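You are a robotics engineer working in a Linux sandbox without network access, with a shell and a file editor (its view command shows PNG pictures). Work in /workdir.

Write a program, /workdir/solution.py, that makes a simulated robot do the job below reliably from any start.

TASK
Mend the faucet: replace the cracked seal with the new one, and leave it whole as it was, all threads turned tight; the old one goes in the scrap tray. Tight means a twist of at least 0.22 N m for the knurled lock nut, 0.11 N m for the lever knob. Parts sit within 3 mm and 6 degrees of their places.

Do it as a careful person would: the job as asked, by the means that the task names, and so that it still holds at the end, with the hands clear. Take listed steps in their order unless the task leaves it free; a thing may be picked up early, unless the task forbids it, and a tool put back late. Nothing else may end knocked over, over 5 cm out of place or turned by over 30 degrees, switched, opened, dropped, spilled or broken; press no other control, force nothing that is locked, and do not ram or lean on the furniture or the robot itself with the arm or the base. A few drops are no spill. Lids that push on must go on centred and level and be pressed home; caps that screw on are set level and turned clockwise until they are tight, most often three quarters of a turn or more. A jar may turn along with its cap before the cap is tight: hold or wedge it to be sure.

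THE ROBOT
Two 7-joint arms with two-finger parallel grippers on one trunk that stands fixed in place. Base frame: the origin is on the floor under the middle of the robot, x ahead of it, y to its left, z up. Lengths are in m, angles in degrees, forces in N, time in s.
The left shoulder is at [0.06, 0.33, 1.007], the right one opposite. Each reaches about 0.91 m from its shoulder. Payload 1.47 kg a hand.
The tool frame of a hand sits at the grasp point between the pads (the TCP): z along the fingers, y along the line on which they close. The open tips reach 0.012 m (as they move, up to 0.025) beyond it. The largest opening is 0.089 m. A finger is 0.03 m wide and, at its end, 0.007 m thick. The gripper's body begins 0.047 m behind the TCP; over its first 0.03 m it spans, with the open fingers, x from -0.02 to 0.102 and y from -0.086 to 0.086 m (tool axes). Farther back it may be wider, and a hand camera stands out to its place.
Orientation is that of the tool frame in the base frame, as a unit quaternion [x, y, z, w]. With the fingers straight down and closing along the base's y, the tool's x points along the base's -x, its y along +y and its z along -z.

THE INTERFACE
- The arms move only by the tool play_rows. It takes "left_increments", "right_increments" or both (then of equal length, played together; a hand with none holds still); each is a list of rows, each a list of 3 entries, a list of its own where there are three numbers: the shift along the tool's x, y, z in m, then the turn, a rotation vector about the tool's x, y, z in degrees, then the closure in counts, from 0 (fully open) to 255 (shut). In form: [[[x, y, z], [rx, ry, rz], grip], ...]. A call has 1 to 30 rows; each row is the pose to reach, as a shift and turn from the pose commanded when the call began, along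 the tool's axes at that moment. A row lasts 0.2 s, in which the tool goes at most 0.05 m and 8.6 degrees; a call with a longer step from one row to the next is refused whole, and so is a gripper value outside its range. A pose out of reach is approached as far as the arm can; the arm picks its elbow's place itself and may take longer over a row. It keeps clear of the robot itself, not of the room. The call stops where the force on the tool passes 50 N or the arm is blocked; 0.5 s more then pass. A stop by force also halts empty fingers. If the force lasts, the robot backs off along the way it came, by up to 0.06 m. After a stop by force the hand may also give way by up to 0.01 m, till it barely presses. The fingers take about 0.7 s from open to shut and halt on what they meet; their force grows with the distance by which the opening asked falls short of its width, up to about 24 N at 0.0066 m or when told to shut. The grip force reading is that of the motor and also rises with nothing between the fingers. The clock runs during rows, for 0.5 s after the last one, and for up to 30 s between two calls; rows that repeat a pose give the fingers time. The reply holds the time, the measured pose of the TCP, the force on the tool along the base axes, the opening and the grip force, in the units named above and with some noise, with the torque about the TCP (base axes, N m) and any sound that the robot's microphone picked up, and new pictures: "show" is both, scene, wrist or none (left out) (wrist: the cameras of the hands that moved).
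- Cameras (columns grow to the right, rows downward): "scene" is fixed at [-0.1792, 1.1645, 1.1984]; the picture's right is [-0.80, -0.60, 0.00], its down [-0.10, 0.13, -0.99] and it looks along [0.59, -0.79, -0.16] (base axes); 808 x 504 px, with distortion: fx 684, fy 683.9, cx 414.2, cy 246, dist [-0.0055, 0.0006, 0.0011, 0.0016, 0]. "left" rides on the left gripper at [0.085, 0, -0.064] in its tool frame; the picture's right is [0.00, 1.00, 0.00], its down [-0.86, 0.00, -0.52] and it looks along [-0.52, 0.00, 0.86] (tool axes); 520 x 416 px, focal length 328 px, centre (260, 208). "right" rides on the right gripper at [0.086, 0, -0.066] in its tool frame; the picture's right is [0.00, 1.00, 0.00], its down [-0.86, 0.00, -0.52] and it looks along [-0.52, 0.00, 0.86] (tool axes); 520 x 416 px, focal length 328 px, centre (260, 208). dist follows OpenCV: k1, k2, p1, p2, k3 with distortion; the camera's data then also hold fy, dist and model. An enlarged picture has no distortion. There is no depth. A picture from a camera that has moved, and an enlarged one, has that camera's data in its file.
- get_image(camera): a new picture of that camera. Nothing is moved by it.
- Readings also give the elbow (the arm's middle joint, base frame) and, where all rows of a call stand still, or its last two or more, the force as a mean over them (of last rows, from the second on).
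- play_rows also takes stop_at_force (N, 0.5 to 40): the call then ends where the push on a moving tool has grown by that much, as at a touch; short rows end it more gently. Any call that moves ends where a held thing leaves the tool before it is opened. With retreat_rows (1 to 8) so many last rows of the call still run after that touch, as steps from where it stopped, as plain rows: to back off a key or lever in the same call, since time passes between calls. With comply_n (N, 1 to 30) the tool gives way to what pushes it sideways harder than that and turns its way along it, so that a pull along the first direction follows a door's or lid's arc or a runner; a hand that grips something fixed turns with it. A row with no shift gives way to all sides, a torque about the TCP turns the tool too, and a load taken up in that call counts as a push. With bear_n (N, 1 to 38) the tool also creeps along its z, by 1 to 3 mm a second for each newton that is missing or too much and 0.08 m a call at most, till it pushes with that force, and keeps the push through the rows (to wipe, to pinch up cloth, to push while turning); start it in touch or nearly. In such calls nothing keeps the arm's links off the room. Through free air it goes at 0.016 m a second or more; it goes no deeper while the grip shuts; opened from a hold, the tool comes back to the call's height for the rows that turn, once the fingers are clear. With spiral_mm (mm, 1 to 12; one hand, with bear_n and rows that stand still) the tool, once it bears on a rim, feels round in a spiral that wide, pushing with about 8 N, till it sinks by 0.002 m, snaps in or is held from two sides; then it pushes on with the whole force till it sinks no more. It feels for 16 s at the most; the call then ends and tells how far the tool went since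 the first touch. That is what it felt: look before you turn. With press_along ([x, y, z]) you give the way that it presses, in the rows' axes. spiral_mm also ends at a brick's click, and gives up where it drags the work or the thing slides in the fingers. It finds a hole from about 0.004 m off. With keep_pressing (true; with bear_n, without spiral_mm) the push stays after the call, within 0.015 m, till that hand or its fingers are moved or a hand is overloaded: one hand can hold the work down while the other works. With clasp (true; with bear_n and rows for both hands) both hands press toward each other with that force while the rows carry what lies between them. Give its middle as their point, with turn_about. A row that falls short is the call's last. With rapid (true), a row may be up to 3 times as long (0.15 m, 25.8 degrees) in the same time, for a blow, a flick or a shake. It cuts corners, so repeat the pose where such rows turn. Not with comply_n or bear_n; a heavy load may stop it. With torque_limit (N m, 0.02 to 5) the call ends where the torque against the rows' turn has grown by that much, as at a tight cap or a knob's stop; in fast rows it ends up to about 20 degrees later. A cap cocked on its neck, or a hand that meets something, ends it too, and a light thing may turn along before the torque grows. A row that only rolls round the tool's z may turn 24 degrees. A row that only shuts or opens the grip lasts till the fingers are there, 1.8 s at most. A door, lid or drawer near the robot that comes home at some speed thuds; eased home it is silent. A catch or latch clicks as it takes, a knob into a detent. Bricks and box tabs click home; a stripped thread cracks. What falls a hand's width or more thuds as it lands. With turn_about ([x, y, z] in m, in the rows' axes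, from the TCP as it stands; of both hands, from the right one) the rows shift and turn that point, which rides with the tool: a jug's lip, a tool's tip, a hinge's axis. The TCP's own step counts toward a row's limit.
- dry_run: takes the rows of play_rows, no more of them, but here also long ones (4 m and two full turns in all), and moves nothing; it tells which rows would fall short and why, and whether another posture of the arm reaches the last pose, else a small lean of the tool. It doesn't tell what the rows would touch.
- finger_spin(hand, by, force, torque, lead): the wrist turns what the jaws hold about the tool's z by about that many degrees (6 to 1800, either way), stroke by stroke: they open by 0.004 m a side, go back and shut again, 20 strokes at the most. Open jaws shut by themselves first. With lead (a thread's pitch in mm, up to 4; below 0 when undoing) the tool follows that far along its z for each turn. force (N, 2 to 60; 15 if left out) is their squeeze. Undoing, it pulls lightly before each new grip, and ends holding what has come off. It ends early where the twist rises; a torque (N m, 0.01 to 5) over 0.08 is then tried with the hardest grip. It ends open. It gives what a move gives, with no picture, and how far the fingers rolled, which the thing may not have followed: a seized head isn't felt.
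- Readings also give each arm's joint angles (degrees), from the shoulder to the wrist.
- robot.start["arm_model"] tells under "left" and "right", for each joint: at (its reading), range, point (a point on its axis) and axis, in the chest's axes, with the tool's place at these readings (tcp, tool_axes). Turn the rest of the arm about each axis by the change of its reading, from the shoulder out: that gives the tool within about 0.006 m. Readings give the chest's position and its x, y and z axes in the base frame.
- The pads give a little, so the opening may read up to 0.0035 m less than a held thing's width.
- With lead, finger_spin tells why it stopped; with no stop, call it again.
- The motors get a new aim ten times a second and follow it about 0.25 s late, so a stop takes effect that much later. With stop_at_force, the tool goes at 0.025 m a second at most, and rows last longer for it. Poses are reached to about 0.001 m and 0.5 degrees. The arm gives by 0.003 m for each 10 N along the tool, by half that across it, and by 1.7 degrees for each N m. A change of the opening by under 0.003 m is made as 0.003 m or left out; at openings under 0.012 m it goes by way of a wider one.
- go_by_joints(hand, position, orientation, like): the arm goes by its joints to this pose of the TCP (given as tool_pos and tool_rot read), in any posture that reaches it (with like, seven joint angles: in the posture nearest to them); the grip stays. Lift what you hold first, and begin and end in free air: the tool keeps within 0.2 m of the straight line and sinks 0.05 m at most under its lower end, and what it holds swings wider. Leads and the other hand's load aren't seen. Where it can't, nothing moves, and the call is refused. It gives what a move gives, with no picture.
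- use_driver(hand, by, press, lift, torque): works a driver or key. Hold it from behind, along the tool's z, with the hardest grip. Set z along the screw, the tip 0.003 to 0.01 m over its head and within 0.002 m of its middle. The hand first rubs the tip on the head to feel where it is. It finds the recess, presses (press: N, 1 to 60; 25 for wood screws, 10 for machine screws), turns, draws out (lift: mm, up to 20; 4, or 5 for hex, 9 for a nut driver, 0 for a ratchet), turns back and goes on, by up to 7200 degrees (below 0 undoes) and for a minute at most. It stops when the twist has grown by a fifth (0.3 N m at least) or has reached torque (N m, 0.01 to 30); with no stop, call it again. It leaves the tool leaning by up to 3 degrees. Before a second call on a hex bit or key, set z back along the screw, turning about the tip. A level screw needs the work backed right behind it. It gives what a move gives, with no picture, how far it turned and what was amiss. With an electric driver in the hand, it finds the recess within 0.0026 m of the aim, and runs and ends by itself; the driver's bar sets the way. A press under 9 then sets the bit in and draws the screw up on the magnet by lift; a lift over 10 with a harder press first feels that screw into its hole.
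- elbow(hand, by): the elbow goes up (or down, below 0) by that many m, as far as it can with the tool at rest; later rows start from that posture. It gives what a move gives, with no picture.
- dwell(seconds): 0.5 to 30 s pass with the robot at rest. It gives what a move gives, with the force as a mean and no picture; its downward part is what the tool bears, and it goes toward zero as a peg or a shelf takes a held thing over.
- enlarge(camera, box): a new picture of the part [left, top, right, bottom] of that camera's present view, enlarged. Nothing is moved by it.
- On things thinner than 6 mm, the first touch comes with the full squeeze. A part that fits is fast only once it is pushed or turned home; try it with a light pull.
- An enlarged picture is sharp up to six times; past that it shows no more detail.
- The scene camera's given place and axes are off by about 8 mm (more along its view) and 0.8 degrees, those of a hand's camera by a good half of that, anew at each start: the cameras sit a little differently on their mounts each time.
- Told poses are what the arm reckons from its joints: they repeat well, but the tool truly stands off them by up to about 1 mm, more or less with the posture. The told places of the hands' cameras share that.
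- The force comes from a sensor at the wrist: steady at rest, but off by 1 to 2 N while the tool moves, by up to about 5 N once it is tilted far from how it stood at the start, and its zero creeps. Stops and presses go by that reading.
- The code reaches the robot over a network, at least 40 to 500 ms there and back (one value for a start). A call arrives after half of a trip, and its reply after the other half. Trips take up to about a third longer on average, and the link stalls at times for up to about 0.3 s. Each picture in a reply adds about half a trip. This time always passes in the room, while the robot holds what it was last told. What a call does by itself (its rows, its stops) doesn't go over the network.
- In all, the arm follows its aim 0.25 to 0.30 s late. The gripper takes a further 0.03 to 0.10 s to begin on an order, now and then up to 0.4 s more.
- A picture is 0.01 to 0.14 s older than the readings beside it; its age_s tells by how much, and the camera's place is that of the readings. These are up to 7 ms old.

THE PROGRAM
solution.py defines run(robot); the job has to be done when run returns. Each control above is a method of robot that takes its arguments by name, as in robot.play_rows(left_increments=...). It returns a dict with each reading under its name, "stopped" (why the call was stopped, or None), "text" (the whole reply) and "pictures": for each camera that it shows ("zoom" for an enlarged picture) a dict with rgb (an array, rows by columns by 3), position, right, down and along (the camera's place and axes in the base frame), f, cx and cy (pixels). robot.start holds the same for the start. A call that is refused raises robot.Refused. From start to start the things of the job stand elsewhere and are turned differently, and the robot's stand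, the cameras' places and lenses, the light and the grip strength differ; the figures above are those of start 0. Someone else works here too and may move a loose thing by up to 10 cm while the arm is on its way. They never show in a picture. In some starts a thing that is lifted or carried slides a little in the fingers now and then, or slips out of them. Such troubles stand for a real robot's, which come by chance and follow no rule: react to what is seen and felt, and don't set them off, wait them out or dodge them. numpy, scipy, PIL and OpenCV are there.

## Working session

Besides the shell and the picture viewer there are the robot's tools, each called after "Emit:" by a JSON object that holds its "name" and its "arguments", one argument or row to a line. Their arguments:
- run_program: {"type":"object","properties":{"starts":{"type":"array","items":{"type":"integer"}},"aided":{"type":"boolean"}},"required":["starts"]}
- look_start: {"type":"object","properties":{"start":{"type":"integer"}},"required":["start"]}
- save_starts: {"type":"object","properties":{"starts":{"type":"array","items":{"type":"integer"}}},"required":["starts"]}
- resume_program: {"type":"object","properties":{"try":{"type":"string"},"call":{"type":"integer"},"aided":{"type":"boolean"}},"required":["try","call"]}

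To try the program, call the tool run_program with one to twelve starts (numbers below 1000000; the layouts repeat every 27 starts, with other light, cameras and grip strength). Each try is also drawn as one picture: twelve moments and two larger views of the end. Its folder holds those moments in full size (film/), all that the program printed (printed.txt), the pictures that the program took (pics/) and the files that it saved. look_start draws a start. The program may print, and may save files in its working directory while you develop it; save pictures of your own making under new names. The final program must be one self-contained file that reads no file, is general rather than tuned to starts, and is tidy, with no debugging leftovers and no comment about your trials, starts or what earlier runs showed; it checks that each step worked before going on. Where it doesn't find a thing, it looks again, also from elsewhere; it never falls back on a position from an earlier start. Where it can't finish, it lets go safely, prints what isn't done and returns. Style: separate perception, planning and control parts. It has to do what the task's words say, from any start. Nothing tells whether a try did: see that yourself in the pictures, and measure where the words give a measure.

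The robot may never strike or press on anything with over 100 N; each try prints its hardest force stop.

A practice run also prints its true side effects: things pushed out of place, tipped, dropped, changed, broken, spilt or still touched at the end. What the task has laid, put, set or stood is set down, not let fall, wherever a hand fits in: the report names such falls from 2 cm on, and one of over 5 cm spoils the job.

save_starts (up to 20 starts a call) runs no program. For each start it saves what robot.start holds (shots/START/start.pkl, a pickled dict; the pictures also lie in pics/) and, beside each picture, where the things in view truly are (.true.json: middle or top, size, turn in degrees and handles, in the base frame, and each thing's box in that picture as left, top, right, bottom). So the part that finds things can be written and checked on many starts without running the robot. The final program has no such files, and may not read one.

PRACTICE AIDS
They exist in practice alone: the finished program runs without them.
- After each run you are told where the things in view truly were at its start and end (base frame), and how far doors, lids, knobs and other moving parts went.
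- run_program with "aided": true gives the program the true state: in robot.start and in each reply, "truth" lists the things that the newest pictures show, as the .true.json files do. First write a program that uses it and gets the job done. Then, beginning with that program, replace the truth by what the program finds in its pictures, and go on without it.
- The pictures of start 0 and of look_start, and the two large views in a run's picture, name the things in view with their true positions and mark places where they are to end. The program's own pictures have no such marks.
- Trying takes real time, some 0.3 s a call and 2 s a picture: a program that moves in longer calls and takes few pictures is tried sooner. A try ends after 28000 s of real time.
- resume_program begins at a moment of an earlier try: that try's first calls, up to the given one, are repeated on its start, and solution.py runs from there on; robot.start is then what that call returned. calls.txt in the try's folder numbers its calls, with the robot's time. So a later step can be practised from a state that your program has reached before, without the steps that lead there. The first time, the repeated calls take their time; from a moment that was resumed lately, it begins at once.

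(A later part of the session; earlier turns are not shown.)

View /tmp/s4060.png

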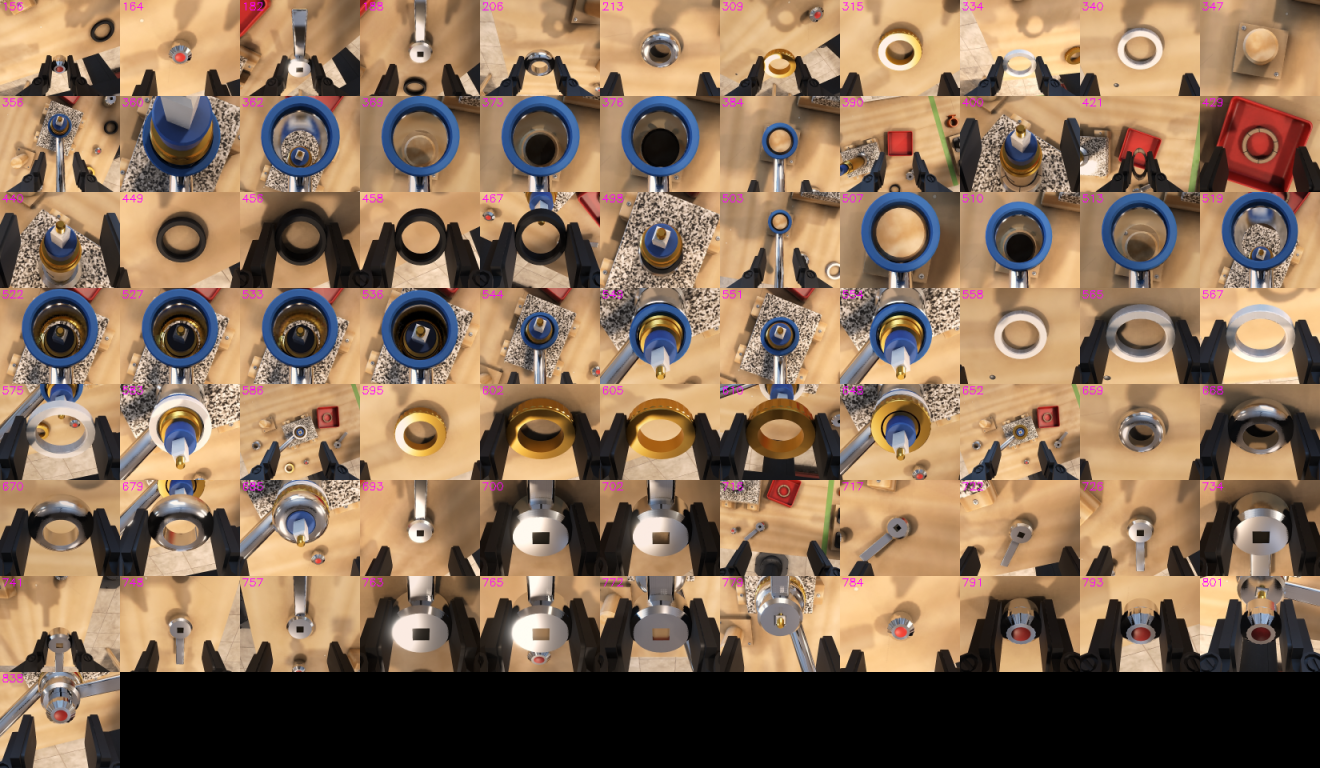

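View /tmp/s4063.png

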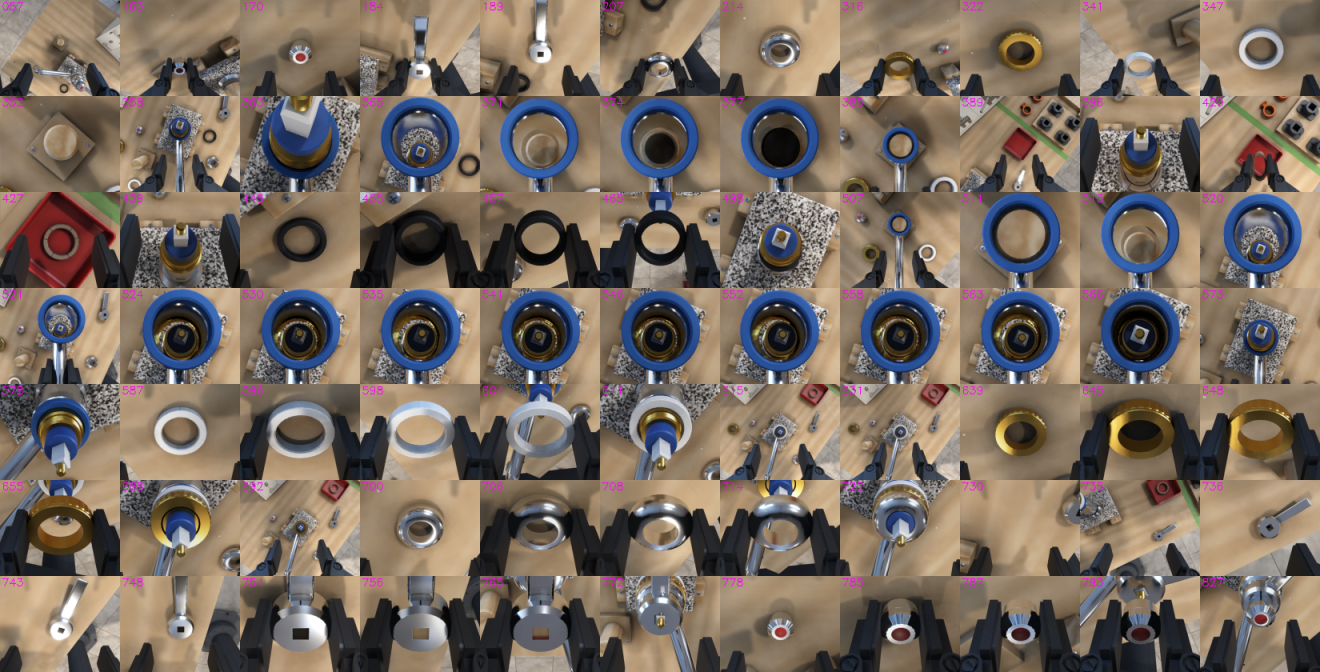

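View /tmp/s4067.png

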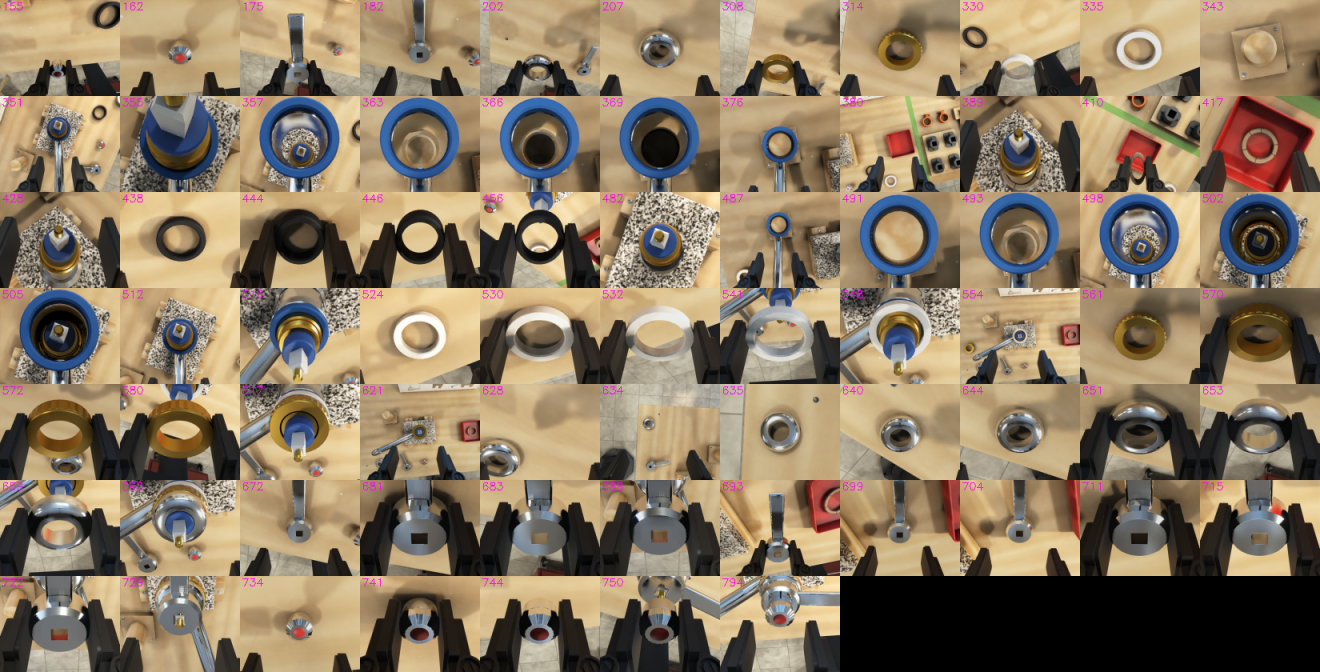

